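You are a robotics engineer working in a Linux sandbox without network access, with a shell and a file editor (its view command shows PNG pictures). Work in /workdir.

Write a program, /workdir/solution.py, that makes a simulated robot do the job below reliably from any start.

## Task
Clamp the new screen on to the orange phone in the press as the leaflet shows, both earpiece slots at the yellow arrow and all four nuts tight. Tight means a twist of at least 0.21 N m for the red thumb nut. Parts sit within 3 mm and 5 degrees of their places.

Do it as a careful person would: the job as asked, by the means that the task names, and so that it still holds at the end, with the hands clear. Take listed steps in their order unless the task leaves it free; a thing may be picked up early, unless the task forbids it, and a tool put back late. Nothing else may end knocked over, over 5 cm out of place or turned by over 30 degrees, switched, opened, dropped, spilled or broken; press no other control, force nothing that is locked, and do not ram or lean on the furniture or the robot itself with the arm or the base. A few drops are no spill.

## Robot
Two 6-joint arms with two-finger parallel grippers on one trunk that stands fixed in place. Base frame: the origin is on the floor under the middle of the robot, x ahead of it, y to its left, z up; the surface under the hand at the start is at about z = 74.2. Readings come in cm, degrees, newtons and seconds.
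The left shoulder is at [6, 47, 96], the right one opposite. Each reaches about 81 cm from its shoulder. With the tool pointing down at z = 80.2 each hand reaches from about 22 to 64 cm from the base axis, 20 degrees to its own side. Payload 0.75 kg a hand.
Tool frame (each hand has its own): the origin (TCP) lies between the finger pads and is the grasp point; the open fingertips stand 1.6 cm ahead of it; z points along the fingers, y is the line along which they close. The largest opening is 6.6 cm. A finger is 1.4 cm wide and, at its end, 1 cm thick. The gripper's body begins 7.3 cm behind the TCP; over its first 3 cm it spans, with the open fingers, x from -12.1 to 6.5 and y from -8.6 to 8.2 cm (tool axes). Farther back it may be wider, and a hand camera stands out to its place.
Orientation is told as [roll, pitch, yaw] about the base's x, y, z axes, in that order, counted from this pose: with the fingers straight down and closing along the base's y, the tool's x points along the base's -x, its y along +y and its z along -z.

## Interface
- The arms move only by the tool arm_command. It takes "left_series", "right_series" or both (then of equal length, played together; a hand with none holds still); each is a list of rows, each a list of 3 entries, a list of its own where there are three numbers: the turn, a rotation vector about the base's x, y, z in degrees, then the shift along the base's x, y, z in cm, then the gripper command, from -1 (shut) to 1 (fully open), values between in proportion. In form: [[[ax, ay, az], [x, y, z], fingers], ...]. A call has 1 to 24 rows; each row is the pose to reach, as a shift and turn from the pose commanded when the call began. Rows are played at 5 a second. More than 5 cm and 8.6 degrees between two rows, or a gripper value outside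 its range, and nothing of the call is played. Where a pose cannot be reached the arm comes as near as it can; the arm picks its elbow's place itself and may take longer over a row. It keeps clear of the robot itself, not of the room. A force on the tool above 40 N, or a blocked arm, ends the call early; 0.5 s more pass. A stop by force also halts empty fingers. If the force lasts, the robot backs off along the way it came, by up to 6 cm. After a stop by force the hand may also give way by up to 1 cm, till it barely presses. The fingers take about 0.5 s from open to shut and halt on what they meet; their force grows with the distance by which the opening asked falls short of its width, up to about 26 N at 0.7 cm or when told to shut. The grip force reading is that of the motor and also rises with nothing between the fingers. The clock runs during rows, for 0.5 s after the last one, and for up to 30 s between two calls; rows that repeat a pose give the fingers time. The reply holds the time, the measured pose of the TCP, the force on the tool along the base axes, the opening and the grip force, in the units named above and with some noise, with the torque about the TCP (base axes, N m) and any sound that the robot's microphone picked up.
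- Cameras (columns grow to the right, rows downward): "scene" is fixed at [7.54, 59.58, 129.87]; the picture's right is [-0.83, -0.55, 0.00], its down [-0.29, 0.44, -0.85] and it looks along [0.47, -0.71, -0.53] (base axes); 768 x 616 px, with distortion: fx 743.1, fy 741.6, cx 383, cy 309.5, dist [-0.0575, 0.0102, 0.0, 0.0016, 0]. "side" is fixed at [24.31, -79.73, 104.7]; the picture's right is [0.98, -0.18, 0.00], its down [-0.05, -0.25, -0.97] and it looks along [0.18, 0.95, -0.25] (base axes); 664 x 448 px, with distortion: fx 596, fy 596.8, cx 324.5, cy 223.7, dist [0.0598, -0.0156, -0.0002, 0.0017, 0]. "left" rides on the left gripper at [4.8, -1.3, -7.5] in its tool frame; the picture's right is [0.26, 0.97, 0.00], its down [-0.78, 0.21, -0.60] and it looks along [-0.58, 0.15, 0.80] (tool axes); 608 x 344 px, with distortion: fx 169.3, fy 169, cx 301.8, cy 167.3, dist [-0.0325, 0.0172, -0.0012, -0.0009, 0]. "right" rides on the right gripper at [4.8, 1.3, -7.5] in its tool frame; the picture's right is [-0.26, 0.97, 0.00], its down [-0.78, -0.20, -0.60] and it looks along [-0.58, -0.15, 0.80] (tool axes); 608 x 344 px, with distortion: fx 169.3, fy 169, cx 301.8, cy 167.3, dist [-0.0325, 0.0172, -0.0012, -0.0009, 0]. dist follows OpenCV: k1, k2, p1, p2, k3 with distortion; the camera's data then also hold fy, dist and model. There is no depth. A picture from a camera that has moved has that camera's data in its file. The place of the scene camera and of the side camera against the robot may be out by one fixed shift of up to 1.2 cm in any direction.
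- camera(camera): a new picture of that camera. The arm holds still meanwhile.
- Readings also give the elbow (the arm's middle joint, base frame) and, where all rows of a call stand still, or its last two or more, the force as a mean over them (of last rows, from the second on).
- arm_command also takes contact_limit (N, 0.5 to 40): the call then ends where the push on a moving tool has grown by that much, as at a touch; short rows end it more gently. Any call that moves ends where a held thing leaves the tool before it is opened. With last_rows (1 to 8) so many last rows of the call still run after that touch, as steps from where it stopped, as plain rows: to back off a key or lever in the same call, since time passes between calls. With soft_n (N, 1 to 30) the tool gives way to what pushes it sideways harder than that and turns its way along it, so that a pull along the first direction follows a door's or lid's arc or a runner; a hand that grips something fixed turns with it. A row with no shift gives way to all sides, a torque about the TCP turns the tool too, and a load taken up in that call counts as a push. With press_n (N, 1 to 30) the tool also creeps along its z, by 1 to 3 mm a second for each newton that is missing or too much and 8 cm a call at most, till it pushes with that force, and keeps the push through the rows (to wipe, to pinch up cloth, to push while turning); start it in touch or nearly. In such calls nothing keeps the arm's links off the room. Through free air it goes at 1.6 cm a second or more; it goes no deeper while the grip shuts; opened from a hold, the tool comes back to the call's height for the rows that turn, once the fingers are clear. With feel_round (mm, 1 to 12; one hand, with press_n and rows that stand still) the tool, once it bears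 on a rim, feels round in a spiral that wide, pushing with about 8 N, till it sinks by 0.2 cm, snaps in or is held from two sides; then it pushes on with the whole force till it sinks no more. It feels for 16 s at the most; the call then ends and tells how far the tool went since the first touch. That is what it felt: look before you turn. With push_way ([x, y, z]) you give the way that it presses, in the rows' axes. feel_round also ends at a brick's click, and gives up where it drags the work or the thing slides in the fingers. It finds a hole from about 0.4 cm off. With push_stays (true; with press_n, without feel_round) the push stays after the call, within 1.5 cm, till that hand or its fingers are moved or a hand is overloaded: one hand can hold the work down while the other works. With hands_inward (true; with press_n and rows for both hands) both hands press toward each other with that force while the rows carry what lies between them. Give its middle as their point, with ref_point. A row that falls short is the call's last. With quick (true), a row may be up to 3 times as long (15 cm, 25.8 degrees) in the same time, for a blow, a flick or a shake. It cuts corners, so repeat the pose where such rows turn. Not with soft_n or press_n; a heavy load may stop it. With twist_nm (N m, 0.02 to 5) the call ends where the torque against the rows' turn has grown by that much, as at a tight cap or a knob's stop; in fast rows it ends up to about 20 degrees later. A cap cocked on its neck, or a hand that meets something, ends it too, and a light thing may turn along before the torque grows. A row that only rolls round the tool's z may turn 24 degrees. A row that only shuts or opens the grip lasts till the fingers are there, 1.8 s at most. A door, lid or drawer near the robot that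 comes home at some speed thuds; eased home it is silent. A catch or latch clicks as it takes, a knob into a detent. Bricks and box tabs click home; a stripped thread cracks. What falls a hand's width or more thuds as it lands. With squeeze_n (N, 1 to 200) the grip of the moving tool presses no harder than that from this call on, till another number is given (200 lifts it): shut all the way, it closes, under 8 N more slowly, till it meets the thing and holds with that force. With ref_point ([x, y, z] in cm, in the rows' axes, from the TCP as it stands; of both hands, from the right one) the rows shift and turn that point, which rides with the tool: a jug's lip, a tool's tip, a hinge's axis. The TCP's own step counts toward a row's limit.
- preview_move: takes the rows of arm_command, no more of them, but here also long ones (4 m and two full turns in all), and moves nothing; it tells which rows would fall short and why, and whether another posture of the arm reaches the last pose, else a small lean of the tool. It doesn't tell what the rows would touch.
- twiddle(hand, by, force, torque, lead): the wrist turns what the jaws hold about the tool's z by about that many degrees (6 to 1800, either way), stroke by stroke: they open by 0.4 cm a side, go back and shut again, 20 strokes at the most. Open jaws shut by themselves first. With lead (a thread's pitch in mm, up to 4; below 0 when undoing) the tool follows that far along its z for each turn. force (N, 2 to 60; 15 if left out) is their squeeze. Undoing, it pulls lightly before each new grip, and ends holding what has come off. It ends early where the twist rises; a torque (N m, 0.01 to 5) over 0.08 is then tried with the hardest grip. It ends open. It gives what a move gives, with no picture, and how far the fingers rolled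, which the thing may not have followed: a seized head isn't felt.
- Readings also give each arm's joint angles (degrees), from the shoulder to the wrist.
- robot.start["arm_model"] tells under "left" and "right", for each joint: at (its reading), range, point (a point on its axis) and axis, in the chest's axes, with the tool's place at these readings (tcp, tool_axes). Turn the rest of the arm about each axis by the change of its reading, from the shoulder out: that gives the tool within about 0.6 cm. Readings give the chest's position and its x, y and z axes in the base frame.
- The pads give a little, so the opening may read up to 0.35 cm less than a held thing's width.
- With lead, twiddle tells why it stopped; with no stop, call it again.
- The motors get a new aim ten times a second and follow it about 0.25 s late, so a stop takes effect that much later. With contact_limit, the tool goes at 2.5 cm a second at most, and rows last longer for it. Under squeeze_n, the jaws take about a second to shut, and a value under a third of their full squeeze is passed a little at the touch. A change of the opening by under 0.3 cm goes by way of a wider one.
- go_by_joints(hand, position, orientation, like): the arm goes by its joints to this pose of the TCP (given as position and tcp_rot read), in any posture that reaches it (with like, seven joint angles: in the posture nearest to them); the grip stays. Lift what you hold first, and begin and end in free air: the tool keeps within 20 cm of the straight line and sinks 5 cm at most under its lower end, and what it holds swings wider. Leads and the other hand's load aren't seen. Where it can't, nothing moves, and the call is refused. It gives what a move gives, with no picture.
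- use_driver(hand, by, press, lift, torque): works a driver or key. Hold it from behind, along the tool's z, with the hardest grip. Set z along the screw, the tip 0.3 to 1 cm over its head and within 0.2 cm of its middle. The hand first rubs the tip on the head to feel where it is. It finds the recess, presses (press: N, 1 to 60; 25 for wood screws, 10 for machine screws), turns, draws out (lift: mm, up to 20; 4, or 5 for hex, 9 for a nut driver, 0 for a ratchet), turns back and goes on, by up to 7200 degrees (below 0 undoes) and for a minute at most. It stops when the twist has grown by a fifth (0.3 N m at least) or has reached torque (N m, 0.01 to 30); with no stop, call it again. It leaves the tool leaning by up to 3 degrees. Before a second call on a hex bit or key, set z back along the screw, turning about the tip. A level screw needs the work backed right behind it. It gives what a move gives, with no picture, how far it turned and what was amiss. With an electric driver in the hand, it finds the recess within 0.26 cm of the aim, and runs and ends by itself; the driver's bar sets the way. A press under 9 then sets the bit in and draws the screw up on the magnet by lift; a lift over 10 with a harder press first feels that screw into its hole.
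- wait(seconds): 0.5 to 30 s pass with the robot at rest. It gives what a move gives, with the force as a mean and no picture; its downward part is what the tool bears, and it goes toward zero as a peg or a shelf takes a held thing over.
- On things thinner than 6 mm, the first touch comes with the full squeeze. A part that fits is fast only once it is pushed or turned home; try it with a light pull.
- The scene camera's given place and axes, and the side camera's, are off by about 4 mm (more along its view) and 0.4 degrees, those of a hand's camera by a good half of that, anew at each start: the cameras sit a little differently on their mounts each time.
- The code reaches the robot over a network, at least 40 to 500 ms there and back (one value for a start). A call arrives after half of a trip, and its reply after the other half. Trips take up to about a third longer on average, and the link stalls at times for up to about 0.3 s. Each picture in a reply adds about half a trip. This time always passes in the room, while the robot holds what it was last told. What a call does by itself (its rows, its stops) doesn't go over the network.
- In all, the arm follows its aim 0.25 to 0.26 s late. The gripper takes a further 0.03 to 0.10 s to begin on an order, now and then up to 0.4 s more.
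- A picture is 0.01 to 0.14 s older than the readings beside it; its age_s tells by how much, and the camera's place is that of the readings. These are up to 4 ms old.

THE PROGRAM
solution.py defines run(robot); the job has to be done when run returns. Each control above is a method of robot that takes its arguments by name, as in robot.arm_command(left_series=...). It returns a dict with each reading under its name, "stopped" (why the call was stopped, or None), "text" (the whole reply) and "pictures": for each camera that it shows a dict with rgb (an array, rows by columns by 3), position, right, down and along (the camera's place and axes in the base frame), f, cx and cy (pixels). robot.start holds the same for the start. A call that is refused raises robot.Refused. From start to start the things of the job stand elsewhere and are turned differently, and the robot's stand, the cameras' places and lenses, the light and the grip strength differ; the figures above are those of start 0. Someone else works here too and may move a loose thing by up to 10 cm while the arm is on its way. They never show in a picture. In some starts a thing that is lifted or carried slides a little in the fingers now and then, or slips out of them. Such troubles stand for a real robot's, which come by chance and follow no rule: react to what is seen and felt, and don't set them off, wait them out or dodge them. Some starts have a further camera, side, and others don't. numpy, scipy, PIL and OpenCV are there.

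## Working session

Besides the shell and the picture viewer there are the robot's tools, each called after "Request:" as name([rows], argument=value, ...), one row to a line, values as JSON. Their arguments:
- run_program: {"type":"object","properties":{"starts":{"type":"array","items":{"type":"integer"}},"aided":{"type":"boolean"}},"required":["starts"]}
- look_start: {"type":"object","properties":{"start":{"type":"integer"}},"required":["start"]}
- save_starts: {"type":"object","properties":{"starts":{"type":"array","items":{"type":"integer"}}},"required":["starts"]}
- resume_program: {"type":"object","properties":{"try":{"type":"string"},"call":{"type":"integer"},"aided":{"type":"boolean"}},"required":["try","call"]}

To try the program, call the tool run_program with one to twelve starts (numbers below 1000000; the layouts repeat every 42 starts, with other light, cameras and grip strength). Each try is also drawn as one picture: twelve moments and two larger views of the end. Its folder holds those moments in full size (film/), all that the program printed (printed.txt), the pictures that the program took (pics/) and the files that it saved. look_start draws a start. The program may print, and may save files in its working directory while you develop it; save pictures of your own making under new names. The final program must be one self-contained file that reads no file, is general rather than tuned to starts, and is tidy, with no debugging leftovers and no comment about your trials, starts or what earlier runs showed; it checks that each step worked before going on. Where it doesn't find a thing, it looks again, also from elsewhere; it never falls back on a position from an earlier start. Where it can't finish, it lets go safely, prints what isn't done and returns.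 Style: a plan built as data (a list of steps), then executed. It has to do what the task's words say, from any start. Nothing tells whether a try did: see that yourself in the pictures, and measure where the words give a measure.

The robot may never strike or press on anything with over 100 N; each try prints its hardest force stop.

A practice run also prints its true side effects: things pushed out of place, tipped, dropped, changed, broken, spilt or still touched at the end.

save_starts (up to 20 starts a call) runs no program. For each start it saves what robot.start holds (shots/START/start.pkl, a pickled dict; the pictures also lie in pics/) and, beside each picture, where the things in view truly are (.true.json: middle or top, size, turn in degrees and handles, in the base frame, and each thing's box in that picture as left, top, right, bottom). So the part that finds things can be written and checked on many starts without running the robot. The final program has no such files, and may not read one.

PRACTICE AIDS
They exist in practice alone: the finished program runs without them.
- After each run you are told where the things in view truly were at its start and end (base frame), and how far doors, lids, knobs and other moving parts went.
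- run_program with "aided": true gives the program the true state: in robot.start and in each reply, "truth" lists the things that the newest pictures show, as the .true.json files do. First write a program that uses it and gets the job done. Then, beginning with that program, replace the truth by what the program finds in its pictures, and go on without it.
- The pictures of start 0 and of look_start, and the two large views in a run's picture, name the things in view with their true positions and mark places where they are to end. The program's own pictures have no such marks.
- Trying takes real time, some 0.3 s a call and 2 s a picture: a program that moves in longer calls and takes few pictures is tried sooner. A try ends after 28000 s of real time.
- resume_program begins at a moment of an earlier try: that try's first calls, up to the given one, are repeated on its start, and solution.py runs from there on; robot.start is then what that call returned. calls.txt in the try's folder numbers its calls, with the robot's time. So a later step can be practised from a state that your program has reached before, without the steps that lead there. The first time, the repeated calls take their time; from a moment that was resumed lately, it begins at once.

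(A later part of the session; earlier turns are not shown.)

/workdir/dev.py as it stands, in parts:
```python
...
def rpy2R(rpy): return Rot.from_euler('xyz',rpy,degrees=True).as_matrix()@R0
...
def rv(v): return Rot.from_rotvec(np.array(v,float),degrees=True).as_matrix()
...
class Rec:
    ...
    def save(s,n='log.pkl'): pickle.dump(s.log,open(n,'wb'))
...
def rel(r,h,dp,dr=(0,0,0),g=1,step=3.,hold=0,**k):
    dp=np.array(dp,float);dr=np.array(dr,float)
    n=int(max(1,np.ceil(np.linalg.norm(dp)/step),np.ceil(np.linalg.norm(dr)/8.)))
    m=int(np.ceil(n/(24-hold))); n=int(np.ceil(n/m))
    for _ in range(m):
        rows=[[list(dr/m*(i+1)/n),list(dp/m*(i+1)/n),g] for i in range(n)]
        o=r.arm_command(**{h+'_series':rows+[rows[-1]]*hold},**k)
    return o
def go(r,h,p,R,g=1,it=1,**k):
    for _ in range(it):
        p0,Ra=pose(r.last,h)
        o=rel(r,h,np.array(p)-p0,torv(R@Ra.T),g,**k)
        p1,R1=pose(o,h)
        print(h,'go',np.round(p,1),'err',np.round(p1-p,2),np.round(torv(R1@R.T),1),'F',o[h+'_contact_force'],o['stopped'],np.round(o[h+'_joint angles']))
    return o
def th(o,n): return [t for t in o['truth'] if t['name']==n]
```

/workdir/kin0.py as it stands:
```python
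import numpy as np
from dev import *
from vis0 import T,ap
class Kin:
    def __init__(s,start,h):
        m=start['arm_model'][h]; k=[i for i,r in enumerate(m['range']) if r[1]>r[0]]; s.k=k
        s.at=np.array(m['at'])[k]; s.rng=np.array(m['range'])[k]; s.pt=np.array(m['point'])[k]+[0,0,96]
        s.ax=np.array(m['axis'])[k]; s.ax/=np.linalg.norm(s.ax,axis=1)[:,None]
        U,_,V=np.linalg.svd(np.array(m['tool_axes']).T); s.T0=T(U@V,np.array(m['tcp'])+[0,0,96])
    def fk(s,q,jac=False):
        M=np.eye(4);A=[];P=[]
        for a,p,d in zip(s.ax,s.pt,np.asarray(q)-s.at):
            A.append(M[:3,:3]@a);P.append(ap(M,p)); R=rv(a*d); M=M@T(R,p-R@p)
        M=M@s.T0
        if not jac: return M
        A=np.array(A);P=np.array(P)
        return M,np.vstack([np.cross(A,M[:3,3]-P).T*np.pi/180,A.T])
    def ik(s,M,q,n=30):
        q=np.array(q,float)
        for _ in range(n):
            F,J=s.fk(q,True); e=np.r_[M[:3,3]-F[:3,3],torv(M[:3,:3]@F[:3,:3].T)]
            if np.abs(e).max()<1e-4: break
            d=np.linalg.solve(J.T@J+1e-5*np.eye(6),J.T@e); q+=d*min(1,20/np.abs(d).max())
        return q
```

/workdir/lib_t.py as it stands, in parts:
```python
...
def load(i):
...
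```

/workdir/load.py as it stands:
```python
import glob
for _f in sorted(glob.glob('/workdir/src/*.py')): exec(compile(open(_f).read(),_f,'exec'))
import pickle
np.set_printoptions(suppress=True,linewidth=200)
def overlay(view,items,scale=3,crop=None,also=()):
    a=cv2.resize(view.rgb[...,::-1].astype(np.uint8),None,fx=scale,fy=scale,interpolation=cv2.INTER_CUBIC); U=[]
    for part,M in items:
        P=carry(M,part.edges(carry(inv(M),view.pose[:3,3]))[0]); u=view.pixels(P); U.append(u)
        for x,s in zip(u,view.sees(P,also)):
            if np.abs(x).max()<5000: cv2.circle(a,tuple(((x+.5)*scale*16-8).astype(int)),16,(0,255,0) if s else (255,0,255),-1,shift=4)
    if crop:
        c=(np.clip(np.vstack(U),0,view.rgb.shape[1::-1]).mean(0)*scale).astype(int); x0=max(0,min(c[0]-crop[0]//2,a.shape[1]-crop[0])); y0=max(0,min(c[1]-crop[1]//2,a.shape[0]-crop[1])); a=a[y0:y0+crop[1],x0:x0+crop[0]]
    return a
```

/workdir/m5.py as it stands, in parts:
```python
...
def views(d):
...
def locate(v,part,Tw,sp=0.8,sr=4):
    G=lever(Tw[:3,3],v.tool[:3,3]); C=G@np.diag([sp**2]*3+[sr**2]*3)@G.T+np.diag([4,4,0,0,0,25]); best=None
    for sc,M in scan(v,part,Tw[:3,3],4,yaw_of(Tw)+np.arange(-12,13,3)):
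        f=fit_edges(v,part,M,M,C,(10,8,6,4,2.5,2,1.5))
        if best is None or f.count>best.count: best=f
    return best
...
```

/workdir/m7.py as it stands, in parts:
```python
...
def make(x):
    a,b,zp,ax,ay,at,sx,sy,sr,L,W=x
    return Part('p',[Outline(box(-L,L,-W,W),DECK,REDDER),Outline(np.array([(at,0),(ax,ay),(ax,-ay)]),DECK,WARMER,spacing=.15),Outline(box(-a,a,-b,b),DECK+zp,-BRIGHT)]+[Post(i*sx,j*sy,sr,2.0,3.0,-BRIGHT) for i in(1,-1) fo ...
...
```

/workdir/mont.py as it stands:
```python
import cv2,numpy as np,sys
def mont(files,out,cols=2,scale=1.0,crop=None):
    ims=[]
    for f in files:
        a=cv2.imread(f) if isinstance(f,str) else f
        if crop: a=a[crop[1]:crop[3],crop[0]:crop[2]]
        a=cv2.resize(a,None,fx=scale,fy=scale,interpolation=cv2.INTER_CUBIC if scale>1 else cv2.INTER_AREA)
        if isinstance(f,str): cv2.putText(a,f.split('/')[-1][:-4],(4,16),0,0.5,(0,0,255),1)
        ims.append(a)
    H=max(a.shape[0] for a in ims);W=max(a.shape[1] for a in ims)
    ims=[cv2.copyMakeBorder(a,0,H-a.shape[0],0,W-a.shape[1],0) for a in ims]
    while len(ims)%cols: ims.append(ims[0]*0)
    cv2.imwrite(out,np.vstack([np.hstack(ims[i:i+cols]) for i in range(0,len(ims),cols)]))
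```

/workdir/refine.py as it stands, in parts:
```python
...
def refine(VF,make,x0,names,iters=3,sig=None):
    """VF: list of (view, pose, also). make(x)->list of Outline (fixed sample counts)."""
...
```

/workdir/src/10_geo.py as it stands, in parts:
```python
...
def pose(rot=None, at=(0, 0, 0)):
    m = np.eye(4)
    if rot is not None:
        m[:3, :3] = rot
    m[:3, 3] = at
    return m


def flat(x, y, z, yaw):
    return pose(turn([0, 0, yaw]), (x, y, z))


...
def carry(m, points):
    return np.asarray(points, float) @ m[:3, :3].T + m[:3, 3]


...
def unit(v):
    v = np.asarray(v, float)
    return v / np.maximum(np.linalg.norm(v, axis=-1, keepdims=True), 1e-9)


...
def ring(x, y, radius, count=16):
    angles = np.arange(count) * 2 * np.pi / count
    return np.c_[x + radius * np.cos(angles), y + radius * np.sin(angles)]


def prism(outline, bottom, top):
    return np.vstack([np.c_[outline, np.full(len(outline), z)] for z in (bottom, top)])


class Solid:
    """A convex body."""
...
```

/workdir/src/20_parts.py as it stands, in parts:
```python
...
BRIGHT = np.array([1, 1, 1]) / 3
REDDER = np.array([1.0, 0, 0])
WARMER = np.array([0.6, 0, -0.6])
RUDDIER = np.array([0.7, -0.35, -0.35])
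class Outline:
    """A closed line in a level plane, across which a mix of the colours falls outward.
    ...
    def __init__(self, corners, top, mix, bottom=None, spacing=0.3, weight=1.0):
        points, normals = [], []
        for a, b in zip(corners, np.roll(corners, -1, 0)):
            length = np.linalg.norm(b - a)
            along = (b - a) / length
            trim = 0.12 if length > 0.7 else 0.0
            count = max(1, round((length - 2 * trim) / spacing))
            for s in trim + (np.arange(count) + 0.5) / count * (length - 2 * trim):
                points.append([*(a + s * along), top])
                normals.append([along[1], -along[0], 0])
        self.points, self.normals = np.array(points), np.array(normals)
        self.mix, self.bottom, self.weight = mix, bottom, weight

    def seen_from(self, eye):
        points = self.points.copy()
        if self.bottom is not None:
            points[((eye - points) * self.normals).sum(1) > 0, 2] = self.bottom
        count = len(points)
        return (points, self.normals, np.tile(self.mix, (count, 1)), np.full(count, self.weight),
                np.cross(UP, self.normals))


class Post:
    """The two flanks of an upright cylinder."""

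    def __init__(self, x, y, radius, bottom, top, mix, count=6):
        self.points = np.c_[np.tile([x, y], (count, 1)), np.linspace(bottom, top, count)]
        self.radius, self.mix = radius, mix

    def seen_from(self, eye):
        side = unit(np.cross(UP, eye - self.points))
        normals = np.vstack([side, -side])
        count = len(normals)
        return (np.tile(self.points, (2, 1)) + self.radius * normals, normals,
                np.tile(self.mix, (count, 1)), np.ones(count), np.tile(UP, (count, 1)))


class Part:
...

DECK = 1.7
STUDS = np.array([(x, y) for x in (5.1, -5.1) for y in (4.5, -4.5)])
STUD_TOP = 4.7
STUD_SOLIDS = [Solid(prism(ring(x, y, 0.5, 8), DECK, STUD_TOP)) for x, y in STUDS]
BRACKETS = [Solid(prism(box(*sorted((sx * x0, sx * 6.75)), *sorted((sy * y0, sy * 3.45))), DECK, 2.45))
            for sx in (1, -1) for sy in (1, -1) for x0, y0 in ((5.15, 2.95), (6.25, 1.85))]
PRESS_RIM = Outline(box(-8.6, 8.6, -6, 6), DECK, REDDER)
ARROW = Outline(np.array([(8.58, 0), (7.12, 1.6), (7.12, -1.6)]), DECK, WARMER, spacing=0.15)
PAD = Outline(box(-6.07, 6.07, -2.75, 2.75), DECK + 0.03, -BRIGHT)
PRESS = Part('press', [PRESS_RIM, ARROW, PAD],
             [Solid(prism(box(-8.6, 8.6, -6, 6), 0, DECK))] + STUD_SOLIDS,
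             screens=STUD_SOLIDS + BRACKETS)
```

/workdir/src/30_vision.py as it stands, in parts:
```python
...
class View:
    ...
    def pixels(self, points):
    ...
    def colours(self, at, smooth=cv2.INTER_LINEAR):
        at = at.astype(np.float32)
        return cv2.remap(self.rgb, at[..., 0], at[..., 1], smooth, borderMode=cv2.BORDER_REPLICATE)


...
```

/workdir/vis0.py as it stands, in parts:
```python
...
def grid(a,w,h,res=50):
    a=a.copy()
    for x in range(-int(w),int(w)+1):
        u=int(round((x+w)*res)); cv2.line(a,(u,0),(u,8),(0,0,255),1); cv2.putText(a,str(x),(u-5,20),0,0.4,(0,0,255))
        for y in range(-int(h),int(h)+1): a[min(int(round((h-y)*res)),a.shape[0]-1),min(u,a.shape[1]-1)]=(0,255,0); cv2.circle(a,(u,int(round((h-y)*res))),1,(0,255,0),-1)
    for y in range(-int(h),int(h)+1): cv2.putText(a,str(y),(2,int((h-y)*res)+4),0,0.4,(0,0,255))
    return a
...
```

View /workdir/v/a.png

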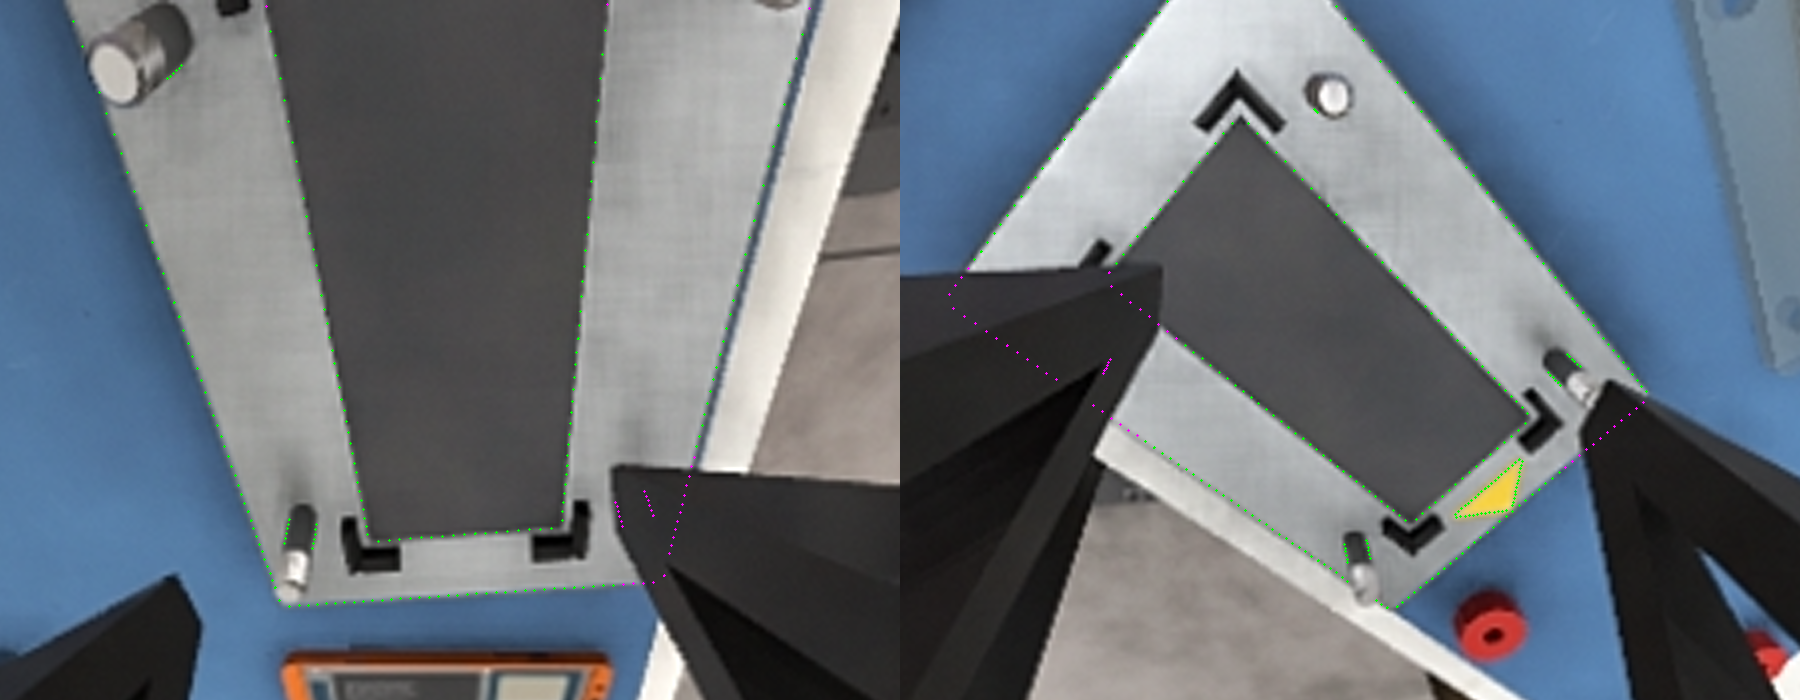

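```bash
cd /workdir; python3 - <<'E'
s=open('/workdir/src/20_parts.py').read()
i=s.index('DECK = 1.7')
s=s[:i]+'''DECK = 1.7
STUDS = np.array([(x, y) for x in (5.05, -5.05) for y in (4.45, -4.45)])
STUD_TOP = 4.7
STUD_SOLIDS = [Solid(prism(ring(x, y, 0.38, 8), DECK, STUD_TOP)) for x, y in STUDS]
BRACKETS = [Solid(prism(box(*sorted((sx * x0, sx * 6.75)), *sorted((sy * y0, sy * 3.45))), DECK, 2.45))
            for sx in (1, -1) for sy in (1, -1) for x0, y0 in ((5.15, 2.95), (6.25, 1.85))]
PRESS_RIM = Outline(box(-8.6, 8.6, -5.98, 5.98), DECK, REDDER)
ARROW = Outline(np.array([(8.54, 0), (7.08, 1.645), (7.08, -1.645)]), DECK, WARMER, spacing=0.15)
PAD = Outline(box(-6.065, 6.065, -2.73, 2.73), DECK + 0.135, -BRIGHT)
POSTS = [Post(x, y, 0.387, DECK + 0.3, DECK + 1.3, -BRIGHT) for x, y in STUDS]
PRESS = Part('press', [PRESS_RIM, ARROW, PAD] + POSTS,
             [Solid(prism(box(-8.6, 8.6, -6, 6), 0, DECK))] + STUD_SOLIDS,
             screens=STUD_SOLIDS + BRACKETS)

'''
open('/workdir/src/20_parts.py','w').write(s)
E
python3 m5.py runs/007_start2 runs/006_start2 runs/006_start13
cat > solution.py <<'E'
import sys,os
sys.path.insert(0,'/workdir')
import dev
from dev import *
dev.print=lambda *a:None
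def run(robot):
    r=Rec(robot)
    try: main(r)
    finally: r.save()
def main(r):
    rng=np.random.default_rng(1)
    for h,sg,name,n in(('left',1,'screen press',3),('left',1,'orange phone',6),('left',1,'new phone screen',6),('left',1,'clear press plate',4),('right',-1,'screen press',3),('right',-1,'clear press plate',6),('right',-1,'red thumb nut',6)):
        if h=='right' and name=='screen press': go(r,'left',[32,25,98],rpy2R([0,0,0]))
        c=np.array(th(r.start,name)[0]['centre'])
        sh=np.array([6,47*sg,0]); u=(c-sh)*[1,1,0]; d=np.linalg.norm(u); u/=d; az=np.degrees(np.arctan2(u[1],u[0])); t=np.array([-u[1],u[0],0])
        for i in range(n):
            tilt=rng.uniform(0,15)+max(0,d-58)*2; side=rng.uniform(-10,10); yaw=az+[0,50,90,30,-40,-80][i]
            z=rng.uniform(80,83)+(2 if 'pr' in name else 0)
            R=rv(u*side)@rv(-t*tilt)@rpy2R([0,0,yaw])
            p=c*[1,1,0]+[0,0,z]+rng.uniform(-1,1,3)*[1,1,0]-u*(z-76)*np.tan(np.radians(tilt))*0.7
            w=p-20*R[:,2]; ex=np.linalg.norm((w-sh)[:2])-58.5
            if ex>0: p-=u*ex
            if i==0: go(r,h,p+[0,0,6],R)
            go(r,h,p,R,hold=2); r.camera(camera=h); r.log[-1][1]['what']=name
        rel(r,h,[0,0,6])
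E
```

```text
39 39 0.2919998658009065
left 13 raw mean [-0.27 -0.76  0.23  0.99 -3.11 -3.61] sd [0.04 0.03 0.03 0.13 0.24 0.1 ]
  offs [ 1.37  0.2  -0.56 -3.52 -0.56 -0.35  0.   -0.    0.05] resid sd [0.03 0.03 0.03 0.11 0.22 0.12]
right 26 raw mean [-0.85  0.66  0.74  4.91  0.72 -1.16] sd [0.02 0.02 0.08 0.14 0.31 0.38]
  offs [-0.17 -2.01  2.39  3.67 -3.44 -0.75  0.22  0.3   0.55] resid sd [0.09 0.14 0.04 0.24 0.17 0.14]
40 40 0.2770415246486664
left 20 raw mean [ 0.09 -0.51  0.36  1.64 -2.5  -2.35] sd [0.2  0.14 0.18 0.32 0.4  0.65]
  offs [ 1.24  0.19 -0.93 -3.22  0.38 -0.1  -0.09  0.12  0.28] resid sd [0.13 0.11 0.04 0.27 0.39 0.16]
right 20 raw mean [-0.65  0.54  0.98  4.7   0.85 -1.12] sd [0.24 0.18 0.18 0.25 0.75 0.6 ]
  offs [-0.3  -2.27  2.62  3.79 -3.49 -1.16  0.12  0.16  0.68] resid sd [0.16 0.16 0.14 0.23 0.46 0.13]
bad l [49. 59. 46.  5. 71. 87.] [ 2.93  0.2   0.16 -1.89 -1.88  8.98] 0.3 61
39 40 0.2774320185184479
left 19 raw mean [ 0.16  0.27  0.8  -6.37  5.27  5.82] sd [0.15 0.32 0.47 0.76 0.59 1.38]
  offs [-2.86 -1.49  1.45  8.06 -1.41  1.53  0.11 -0.14  0.29] resid sd [0.17 0.24 0.43 0.7  0.56 0.32]
right 20 raw mean [ 0.16  0.12  0.55  0.56 -0.43 -1.86] sd [0.13 0.17 0.09 0.37 0.37 0.18]
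  offs [ 0.12 -0.72  0.34 -0.46 -0.53  2.64 -0.03 -0.03 -0.5 ] resid sd [0.11 0.16 0.07 0.26 0.2  0.11]
```

Request:
run_program(starts=[2,23], aided=true)

```text
start 2: the program ran to its end; ended at 120 s after 83 calls; force stops 0; side effects: none; picture: runs/008_start2/film.png
truly, at the start (base frame, cm): screen press middle [38.7, -0.6, 76.5], turned -90.0 degrees; orange phone middle [39.9, 15.2, 74.6], turned 175.0 degrees; new phone screen middle [57.5, 17.3, 75.6], turned 67.0 degrees; clear press plate middle [55.5, -7.5, 76.0], turned -104.0 degrees; red thumb nut middle [34.5, -13.2, 75.0], turned -44.0 degrees; red thumb nut middle [41.0, -25.7, 75.0], turned 171.0 degrees; red thumb nut middle [44.5, -15.0, 75.0], turned 139.0 degrees; red thumb nut middle [50.6, -24.3, 75.0], turned 116.0 degrees; screen rest middle [57.5, 17.3, 74.8], turned -113.0 degrees; new port board middle [39.0, 42.0, 75.6], turned 0.0 degrees; board rest middle [39.0, 42.0, 74.8], turned -90.0 degrees
truly, at the end (base frame, cm): screen press middle [38.7, -0.6, 76.5], turned -90.0 degrees; orange phone middle [39.9, 15.2, 74.6], turned 175.0 degrees; new phone screen middle [57.5, 17.3, 75.6], turned 67.0 degrees; clear press plate middle [55.5, -7.5, 76.0], turned -104.0 degrees; red thumb nut middle [34.5, -13.2, 75.0], turned -44.0 degrees; red thumb nut middle [41.0, -25.7, 75.0], turned 171.0 degrees; red thumb nut middle [44.5, -15.0, 75.0], turned 139.0 degrees; red thumb nut middle [50.6, -24.3, 75.0], turned 116.0 degrees; new port board middle [39.0, 42.0, 75.6], turned 0.0 degrees; board rest middle [39.0, 42.0, 74.8], turned -90.0 degrees; screen rest middle [57.5, 17.3, 74.8], turned -113.0 degrees; yellow scrap tray middle [55.5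, 42.0, 75.1], turned -90.0 degrees; press leaflet middle [74.7, -2.9, 87.3], turned -91.0 degrees; yellow cloth middle [33.2, -54.7, 75.8]

start 23: the program ran to its end; ended at 109 s after 83 calls; force stops 0; side effects: none; picture: runs/008_start23/film.png
truly, at the start (base frame, cm): screen press middle [36.8, 1.1, 76.5], turned -89.0 degrees; orange phone middle [42.5, 24.6, 74.6], turned -100.0 degrees; new phone screen middle [56.9, 23.1, 75.6], turned 100.0 degrees; clear press plate middle [53.6, 2.4, 76.0], turned -158.0 degrees; red thumb nut middle [38.5, -11.8, 75.0], turned -98.0 degrees; red thumb nut middle [45.4, -18.6, 75.0], turned -28.0 degrees; red thumb nut middle [46.3, -13.1, 75.0], turned -147.0 degrees; red thumb nut middle [54.5, -12.4, 75.0], turned 38.0 degrees; screen rest middle [56.9, 23.1, 74.8], turned -80.0 degrees; yellow cloth middle [33.2, -49.7, 75.8]; new port board middle [39.0, 47.0, 75.6], turned 0.0 degrees
truly, at the end (base frame, cm): screen press middle [36.8, 1.1, 76.5], turned -89.0 degrees; orange phone middle [42.5, 24.6, 74.6], turned -100.0 degrees; new phone screen middle [56.9, 23.1, 75.6], turned 100.0 degrees; clear press plate middle [53.6, 2.4, 76.0], turned -158.0 degrees; red thumb nut middle [38.5, -11.8, 75.0], turned -98.0 degrees; red thumb nut middle [45.4, -18.6, 75.0], turned -28.0 degrees; red thumb nut middle [46.3, -13.1, 75.0], turned -147.0 degrees; red thumb nut middle [54.5, -12.4, 75.0], turned 38.0 degrees; new port board middle [39.0, 47.0, 75.6], turned 0.0 degrees; board rest middle [39.0, 47.0, 74.8], turned -90.0 degrees; screen rest middle [56.9, 23.1, 74.8], turned -80.0 degrees; press leaflet middle [74.9, 4.0, 87.3], turned -90.0 degrees; yellow cloth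 middle [33.2, -49.7, 75.8]; yellow scrap tray middle [55.5, 47.0, 75.1], turned -90.0 degrees; blue tray middle [55.5, -50.5, 75.5], turned -90.0 degrees
```

```bash
cd /workdir; cat > m8.py <<'E'
from refine import *
from mont import mont
from vis0 import grid
def calibrated(d):
    V,tr,K=views(d); Tw=tr['screen press']
    L=pickle.load(open(d+'/log.pkl','rb')); what=[k['what'] for n,k,o in L if n=='camera']
    for v,w in zip(V,what): v.what=w
    for h in K:
        R=[v for v in V if v.h==h and v.what=='screen press']
        for v in R: v.fit=locate(v,PRESS,Tw)
        R=[v for v in R if v.fit.match>.8]
        s=least_squares(lambda x:np.r_[(np.array([gap(K[h].fk(v.q+x),Tw@inv(v.fit.place)@v.tool) for v in R])*[5,5,5,1,1,1]).ravel(),x*.05],np.zeros(6))
        for v in V:
            if v.h==h: v.tool=K[h].fk(v.q+s.x); v.pose=v.tool@MOUNT[h]
    tr['red thumb nut']=[flat(*t['centre'][:2],74.2,0) for t in L[0][2]['truth'] if 'nut' in t['name']][0]
    return V,tr
def rectify(v,M,w,h,z,res=60):
    xs=np.arange(-w,w,1/res);ys=np.arange(h,-h,-1/res);X,Y=np.meshgrid(xs,ys)
    return grid(v.colours(v.pixels(carry(M,np.stack([X,Y,X*0+z],-1))),cv2.INTER_CUBIC)[...,::-1].clip(0,255).astype(np.uint8),w,h,res)
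if __name__=='__main__':
    D=[calibrated(d) for d in('runs/008_start2','runs/008_start23')]; pickle.dump(D,open('cal8.pkl','wb'))
    ims=[]
    for name,part,z in(('orange phone',Part('',[Outline(box(-6.2,6.2,-2.9,2.9,.6),.8,WARMER,bottom=0.05)],[]),.8),('new phone screen',Part('',[Outline(box(-6.2,6.2,-2.9,2.9,.6),.5,BRIGHT,bottom=0.25)],[]),.5)):
        for V,tr in D:
            v=[v for v in V if v.what==name][2 if 'scr' in name else 1]; f=locate(v,part,tr[name],.4,1); print(f.match,gap(tr[name],f.place).round(2),carry(inv(f.place),v.pose[:3,3]).round(1))
            ims.append(rectify(v,f.place,6.9,3.6,z,70))
    mont(ims,'v/a.png',2)
    ims=[]
    for V,tr in D:
        for v in [v for v in V if v.what=='clear press plate'][::3]: ims.append(v.rgb[:260,130:480,::-1].astype(np.uint8))
    mont(ims,'v/b.png',4,1.4)
E
python3 m8.py
```

```text
1.0 [ 0.18 -0.21  0.28  0.11  0.53  0.05] [ 7.8  1.6 12.5]
0.9904761904761905 [ 0.09 -0.15  0.05 -0.15  0.61 -0.35] [ 4.1 -7.  12.9]
1.0 [ 0.02 -0.24  0.32 -0.55  0.16 -0.13] [-6.2 -0.5 15.6]
1.0 [ 0.17 -0.4   0.06 -0.4  -0.04 -0.31] [-5.9  1.9 14.7]
```

View /workdir/v/a.png

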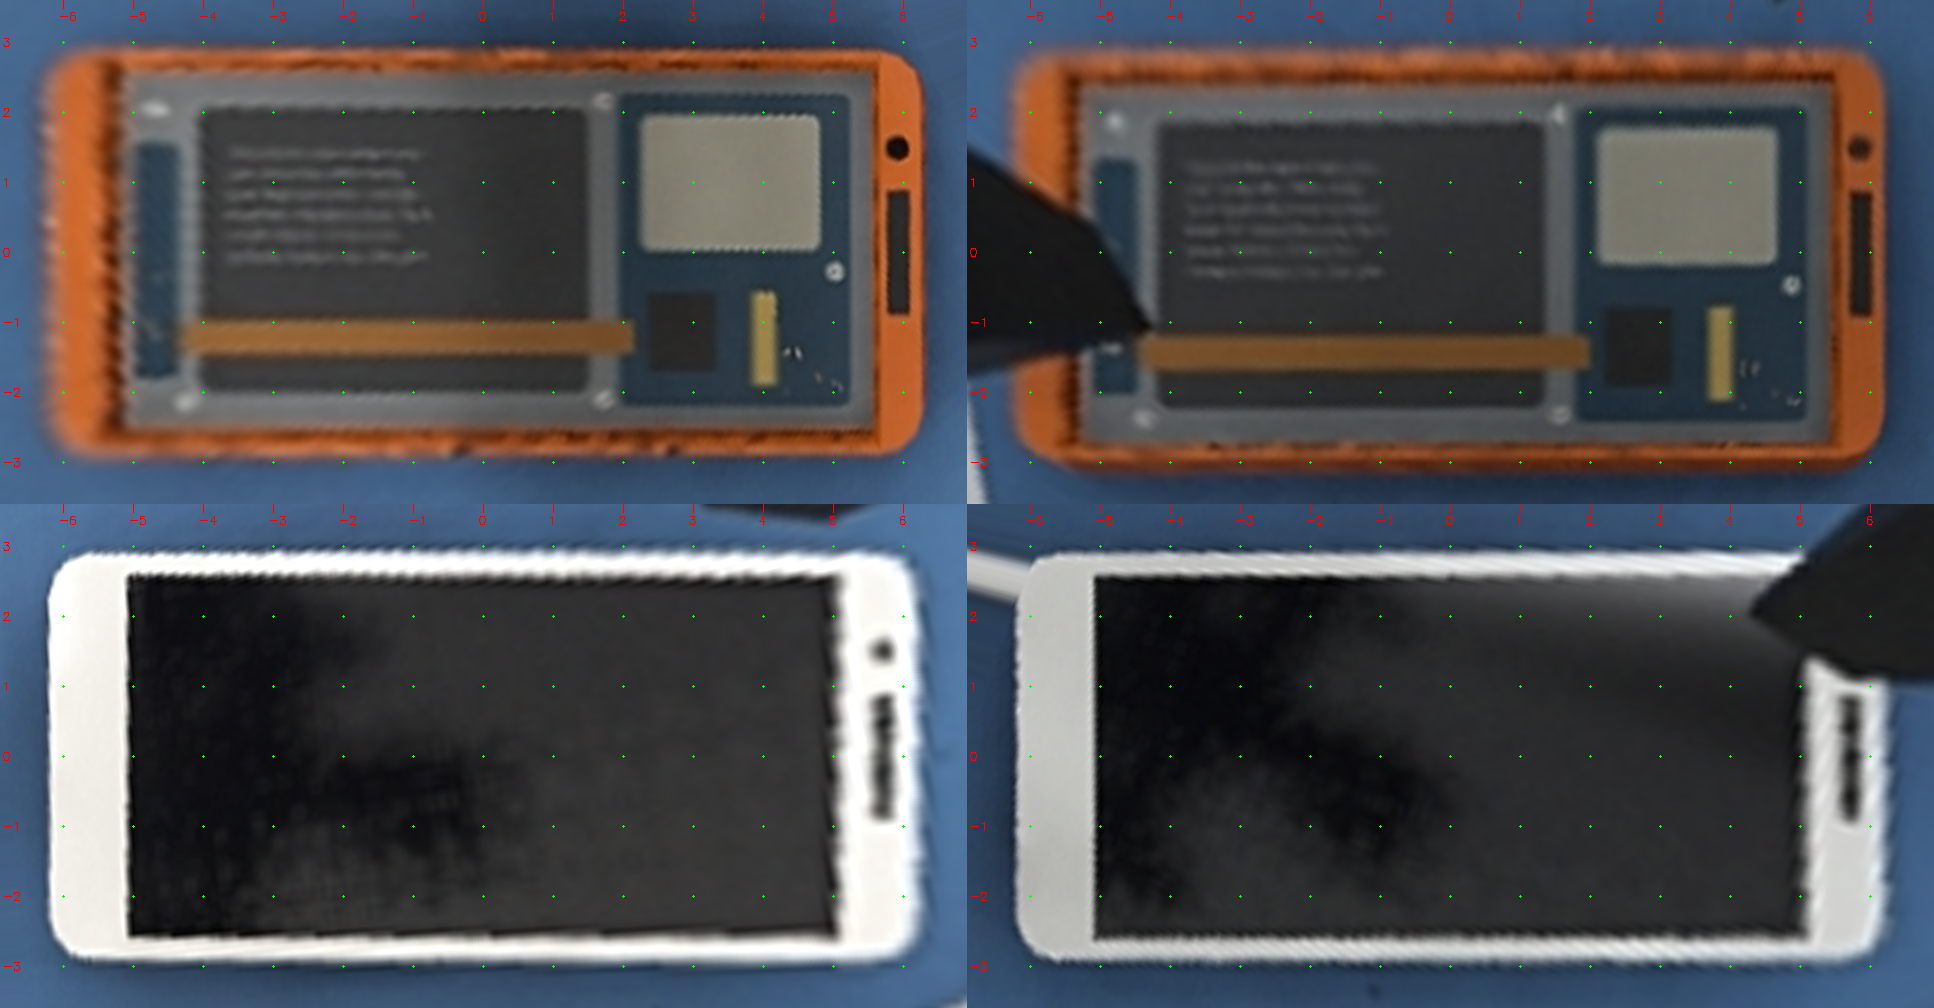

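View /workdir/v/b.png

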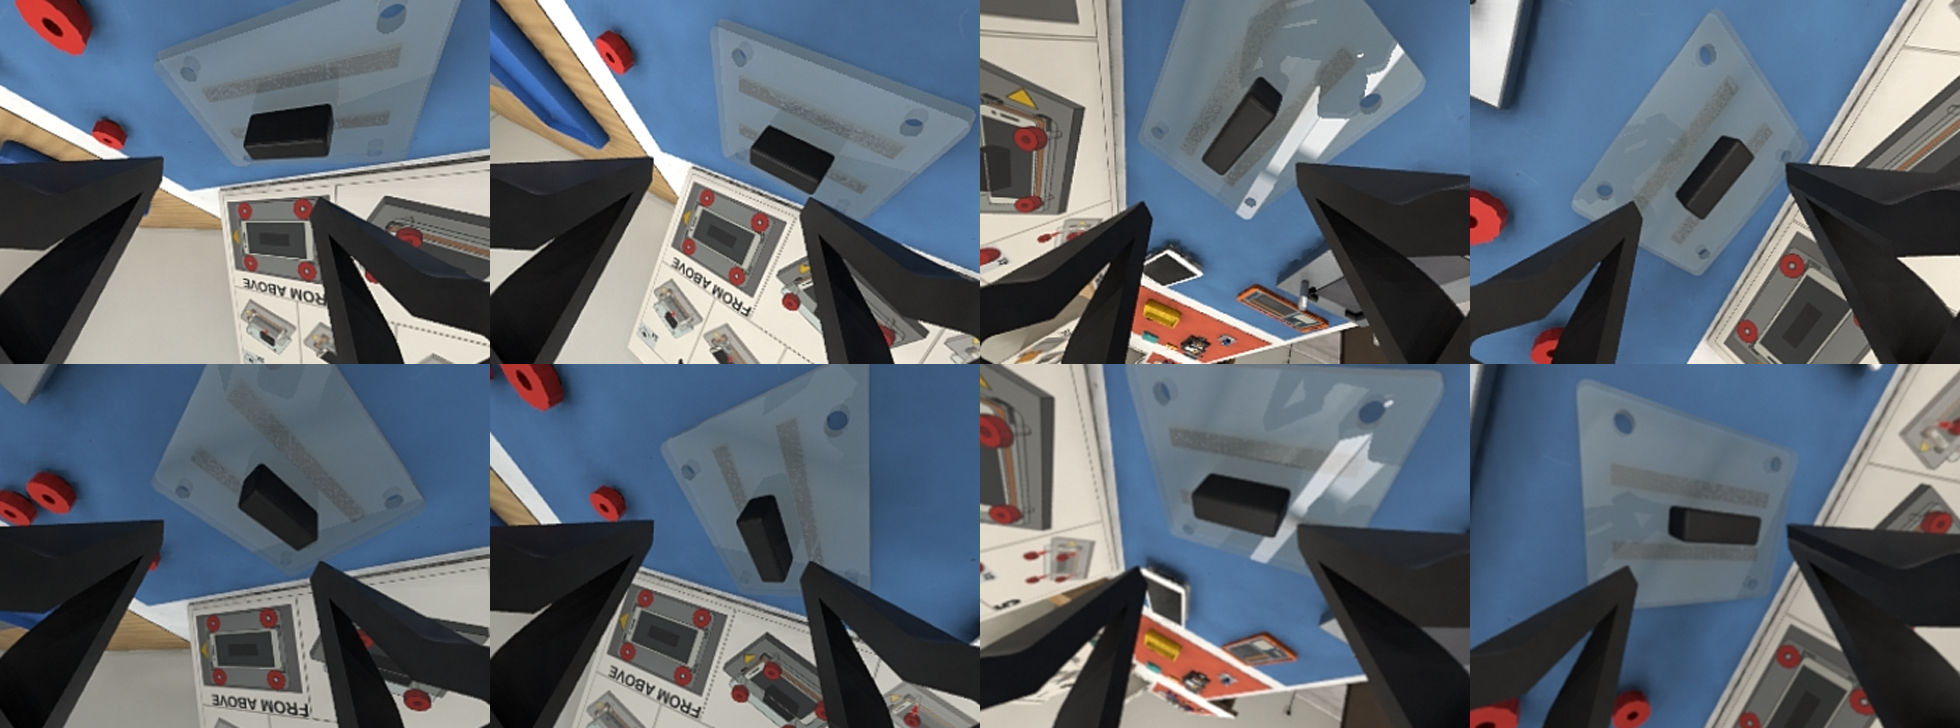

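```bash
cd /workdir; python3 - <<'E'
s=open('/workdir/src/20_parts.py').read()
a=s.index("    def seen_from(self, eye):\n        points = self.points.copy()"); b=s.index("class Post:")
s=s[:a]+'''    def seen_from(self, eye):
        points, normals = self.points.copy(), self.normals
        ways = np.cross(UP, normals)
        if self.bottom is not None:
            top = points[0, 2]
            points[((eye - points) * normals).sum(1) > 0, 2] = self.bottom
            rungs = int((top - self.bottom) / 0.3) - 1
            if rungs > 2 and (points[:, 2] < top).any():
                rays = self.corners - eye[:2]
                ahead = rays.mean(0)
                angles = np.arctan2(rays @ [-ahead[1], ahead[0]], rays @ ahead)
                for k, sign in ((angles.argmax(), 1), (angles.argmin(), -1)):
                    heights = np.linspace(self.bottom + 0.2, top - 0.2, rungs)
                    points = np.vstack([points, np.c_[np.tile(self.corners[k], (rungs, 1)), heights]])
                    normals = np.vstack([normals, np.tile(sign * unit([-rays[k, 1], rays[k, 0], 0]), (rungs, 1))])
                    ways = np.vstack([ways, np.tile(UP, (rungs, 1))])
        return points, normals, np.tile(self.mix, (len(points), 1)), np.full(len(points), self.weight), ways


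'''+s[b:]
s=s.replace("self.mix, self.bottom, self.weight = mix, bottom, weight","self.corners, self.mix, self.bottom, self.weight = corners, mix, bottom, weight")
s=s.replace("count = max(1, round((length - 2 * trim) / spacing))","count = max(1, round((length - 2 * trim) / spacing))")
open('/workdir/src/20_parts.py','w').write(s)
E
cat > m9.py <<'E'
from m8 import *
D=pickle.load(open('cal8.pkl','rb'))
def go(name,make,x0,names,sig,show,it=5):
    VF=[]
    for V,tr in D:
        for v in V:
            if v.what==name:
                f=locate(v,make(np.array(x0)),tr[name],.4,1)
                if f.match>.4: VF.append((v,f.place,()))
    print(name,len(VF)); x,M=refine(VF,make,np.array(x0),names.split(),it,sig)
    return [overlay(VF[i][0],[(make(x),M[i])],3,(500,460)) for i in show]
def phone(x):
    r,zb,zi,s0,s1,s2,s3,b0,b1,b2,f0,f1,f2,f3,e0,e1,e2,L,W=x
    return Part('',[Outline(box(-L,L,-W,W,r),.8,WARMER,bottom=zb),Outline(box(s0,s1,s2,s3),zi,REDDER),Outline(box(b0,b1,-b2,b2),zi,-BRIGHT),Outline(box(f0,f1,f2,f3),zi,WARMER),Outline(box(e0,e1,-e2,e2),.8,-REDDER,spacing=.2)],[],screens=[])
def screen(x):
    r,zb,a,b,e0,e1,e2,L,W=x
    return Part('',[Outline(box(-L,L,-W,W,r),.5,REDDER,bottom=zb),Outline(box(-a,a,-b,b),.5,-BRIGHT),Outline(box(e0,e1,-e2,e2),.5,-BRIGHT,spacing=.2)],[])
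def plate(x):
    r,zb,zt,a,b,hr,hb,ht,s0,s1,s2,L,W=x
    return Part('',[Outline(box(-L,L,-W,W,r),zt,REDDER,bottom=zb),Outline(box(-a,a,-b,b,hr),ht,-BRIGHT,bottom=hb,spacing=.2)]+[Outline(box(-s0,s0,*sorted((k*s1,k*s2))),0.1,WARMER) for k in(1,-1)],[],180,screens=[Solid(prism(box(-2.1,2.1,-.8,.8),.9,3.5))])
def nut(x):
    r,zb,zt,h=x
    return Part('',[Outline(ring(0,0,r,24),zt,RUDDIER,bottom=zb),Outline(ring(0,0,h,10),zt,-REDDER)],[],0)
ims=[]
ims+=go('orange phone',phone,[.6,.05,.5,2.1,4.7,0,1.95,-4.2,1.4,2.05,-4.4,2.05,-1.5,-1.05,5.75,6.05,.9,6.2,2.9],'r zb zi s0 s1 s2 s3 b0 b1 b2 f0 f1 f2 f3 e0 e1 e2 L W',[.3]*17+[.003,.3],[1,8])
ims+=go('new phone screen',screen,[.6,.25,5.1,2.58,5.55,5.85,.9,6.2,2.9],'r zb a b e0 e1 e2 L W',[.3]*7+[.003,.3],[1])
ims+=go('clear press plate',plate,[.6,.2,.8,2.25,.9,.15,.8,3.6,4.5,1.7,2.5,7,5.6],'r zb zt a b hr hb ht s0 s1 s2 L W',[.3]*7+[.003,.5,.5,.5,.003,.3],[0,6,13],8)
ims+=go('red thumb nut',nut,[1.37,.05,1.7,.4],'r zb zt h',[.003,.3,.003,.3],[0,7])
mont(ims,'v/a.png',4)
E
python3 m9.py
```

```text
orange phone 12
{'r': 0.6, 'zb': 0.414, 'zi': 0.53, 's0': 2.07, 's1': 4.684, 's2': -0.005, 's3': 1.981, 'b0': -4.358, 'b1': 1.314, 'b2': 2.08, 'f0': -4.62, 'f1': 1.945, 'f2': -1.512, 'f3': -1.034, 'e0': 5.75, 'e1': 6.021, 'e2': 0.893, 'L': 6.2, 'W': 2.91}
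  sd [0.3   0.04  0.012 0.009 0.007 0.007 0.008 0.009 0.007 0.004 0.015 0.013 0.005 0.005 0.3   0.006 0.008 0.003 0.004]
  per outline (n, mean, mad, strength, inl) [(1307, 0.01, 0.07, 66.66, 0.99), (321, -0.0, 0.05, 94.64, 1.0), (744, 0.0, 0.05, 50.17, 0.97), (552, 0.0, 0.04, 31.85, 1.0), (219, -0.03, 0.09, 106.01, 1.0)]
new phone screen 12
{'r': 0.6, 'zb': 0.343, 'a': 5.094, 'b': 2.593, 'e0': 5.57, 'e1': 5.846, 'e2': 0.892, 'L': 6.2, 'W': 2.902}
  sd [0.3   0.022 0.005 0.005 0.009 0.009 0.016 0.003 0.005]
  per outline (n, mean, mad, strength, inl) [(1189, -0.05, 0.09, 154.94, 0.95), (1060, 0.06, 0.08, 174.64, 1.0), (137, 0.0, 0.08, 179.85, 1.0)]
clear press plate 19
{'r': 0.6, 'zb': 0.822, 'zt': 1.093, 'a': 2.25, 'b': 0.857, 'hr': 0.138, 'hb': 1.174, 'ht': 3.6, 's0': 4.5, 's1': 1.476, 's2': 2.746, 'L': 6.999, 'W': 5.595}
  sd [0.3   0.038 0.014 0.3   0.005 0.017 0.018 0.003 0.5   0.04  0.036 0.003 0.006]
  per outline (n, mean, mad, strength, inl) [(2430, -0.0, 0.1, 23.99, 0.96), (1482, -0.33, 0.53, 77.79, 0.64), (819, -0.24, 0.87, 3.37, 0.07), (1079, -0.36, 0.76, 4.07, 0.06)]
red thumb nut 12
{'r': 1.37, 'zb': 0.478, 'zt': 1.7, 'h': 0.414}
  sd [0.003 0.049 0.003 0.006]
  per outline (n, mean, mad, strength, inl) [(360, -0.0, 0.19, 57.47, 0.96), (120, 0.0, 0.09, 97.94, 1.0)]
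```

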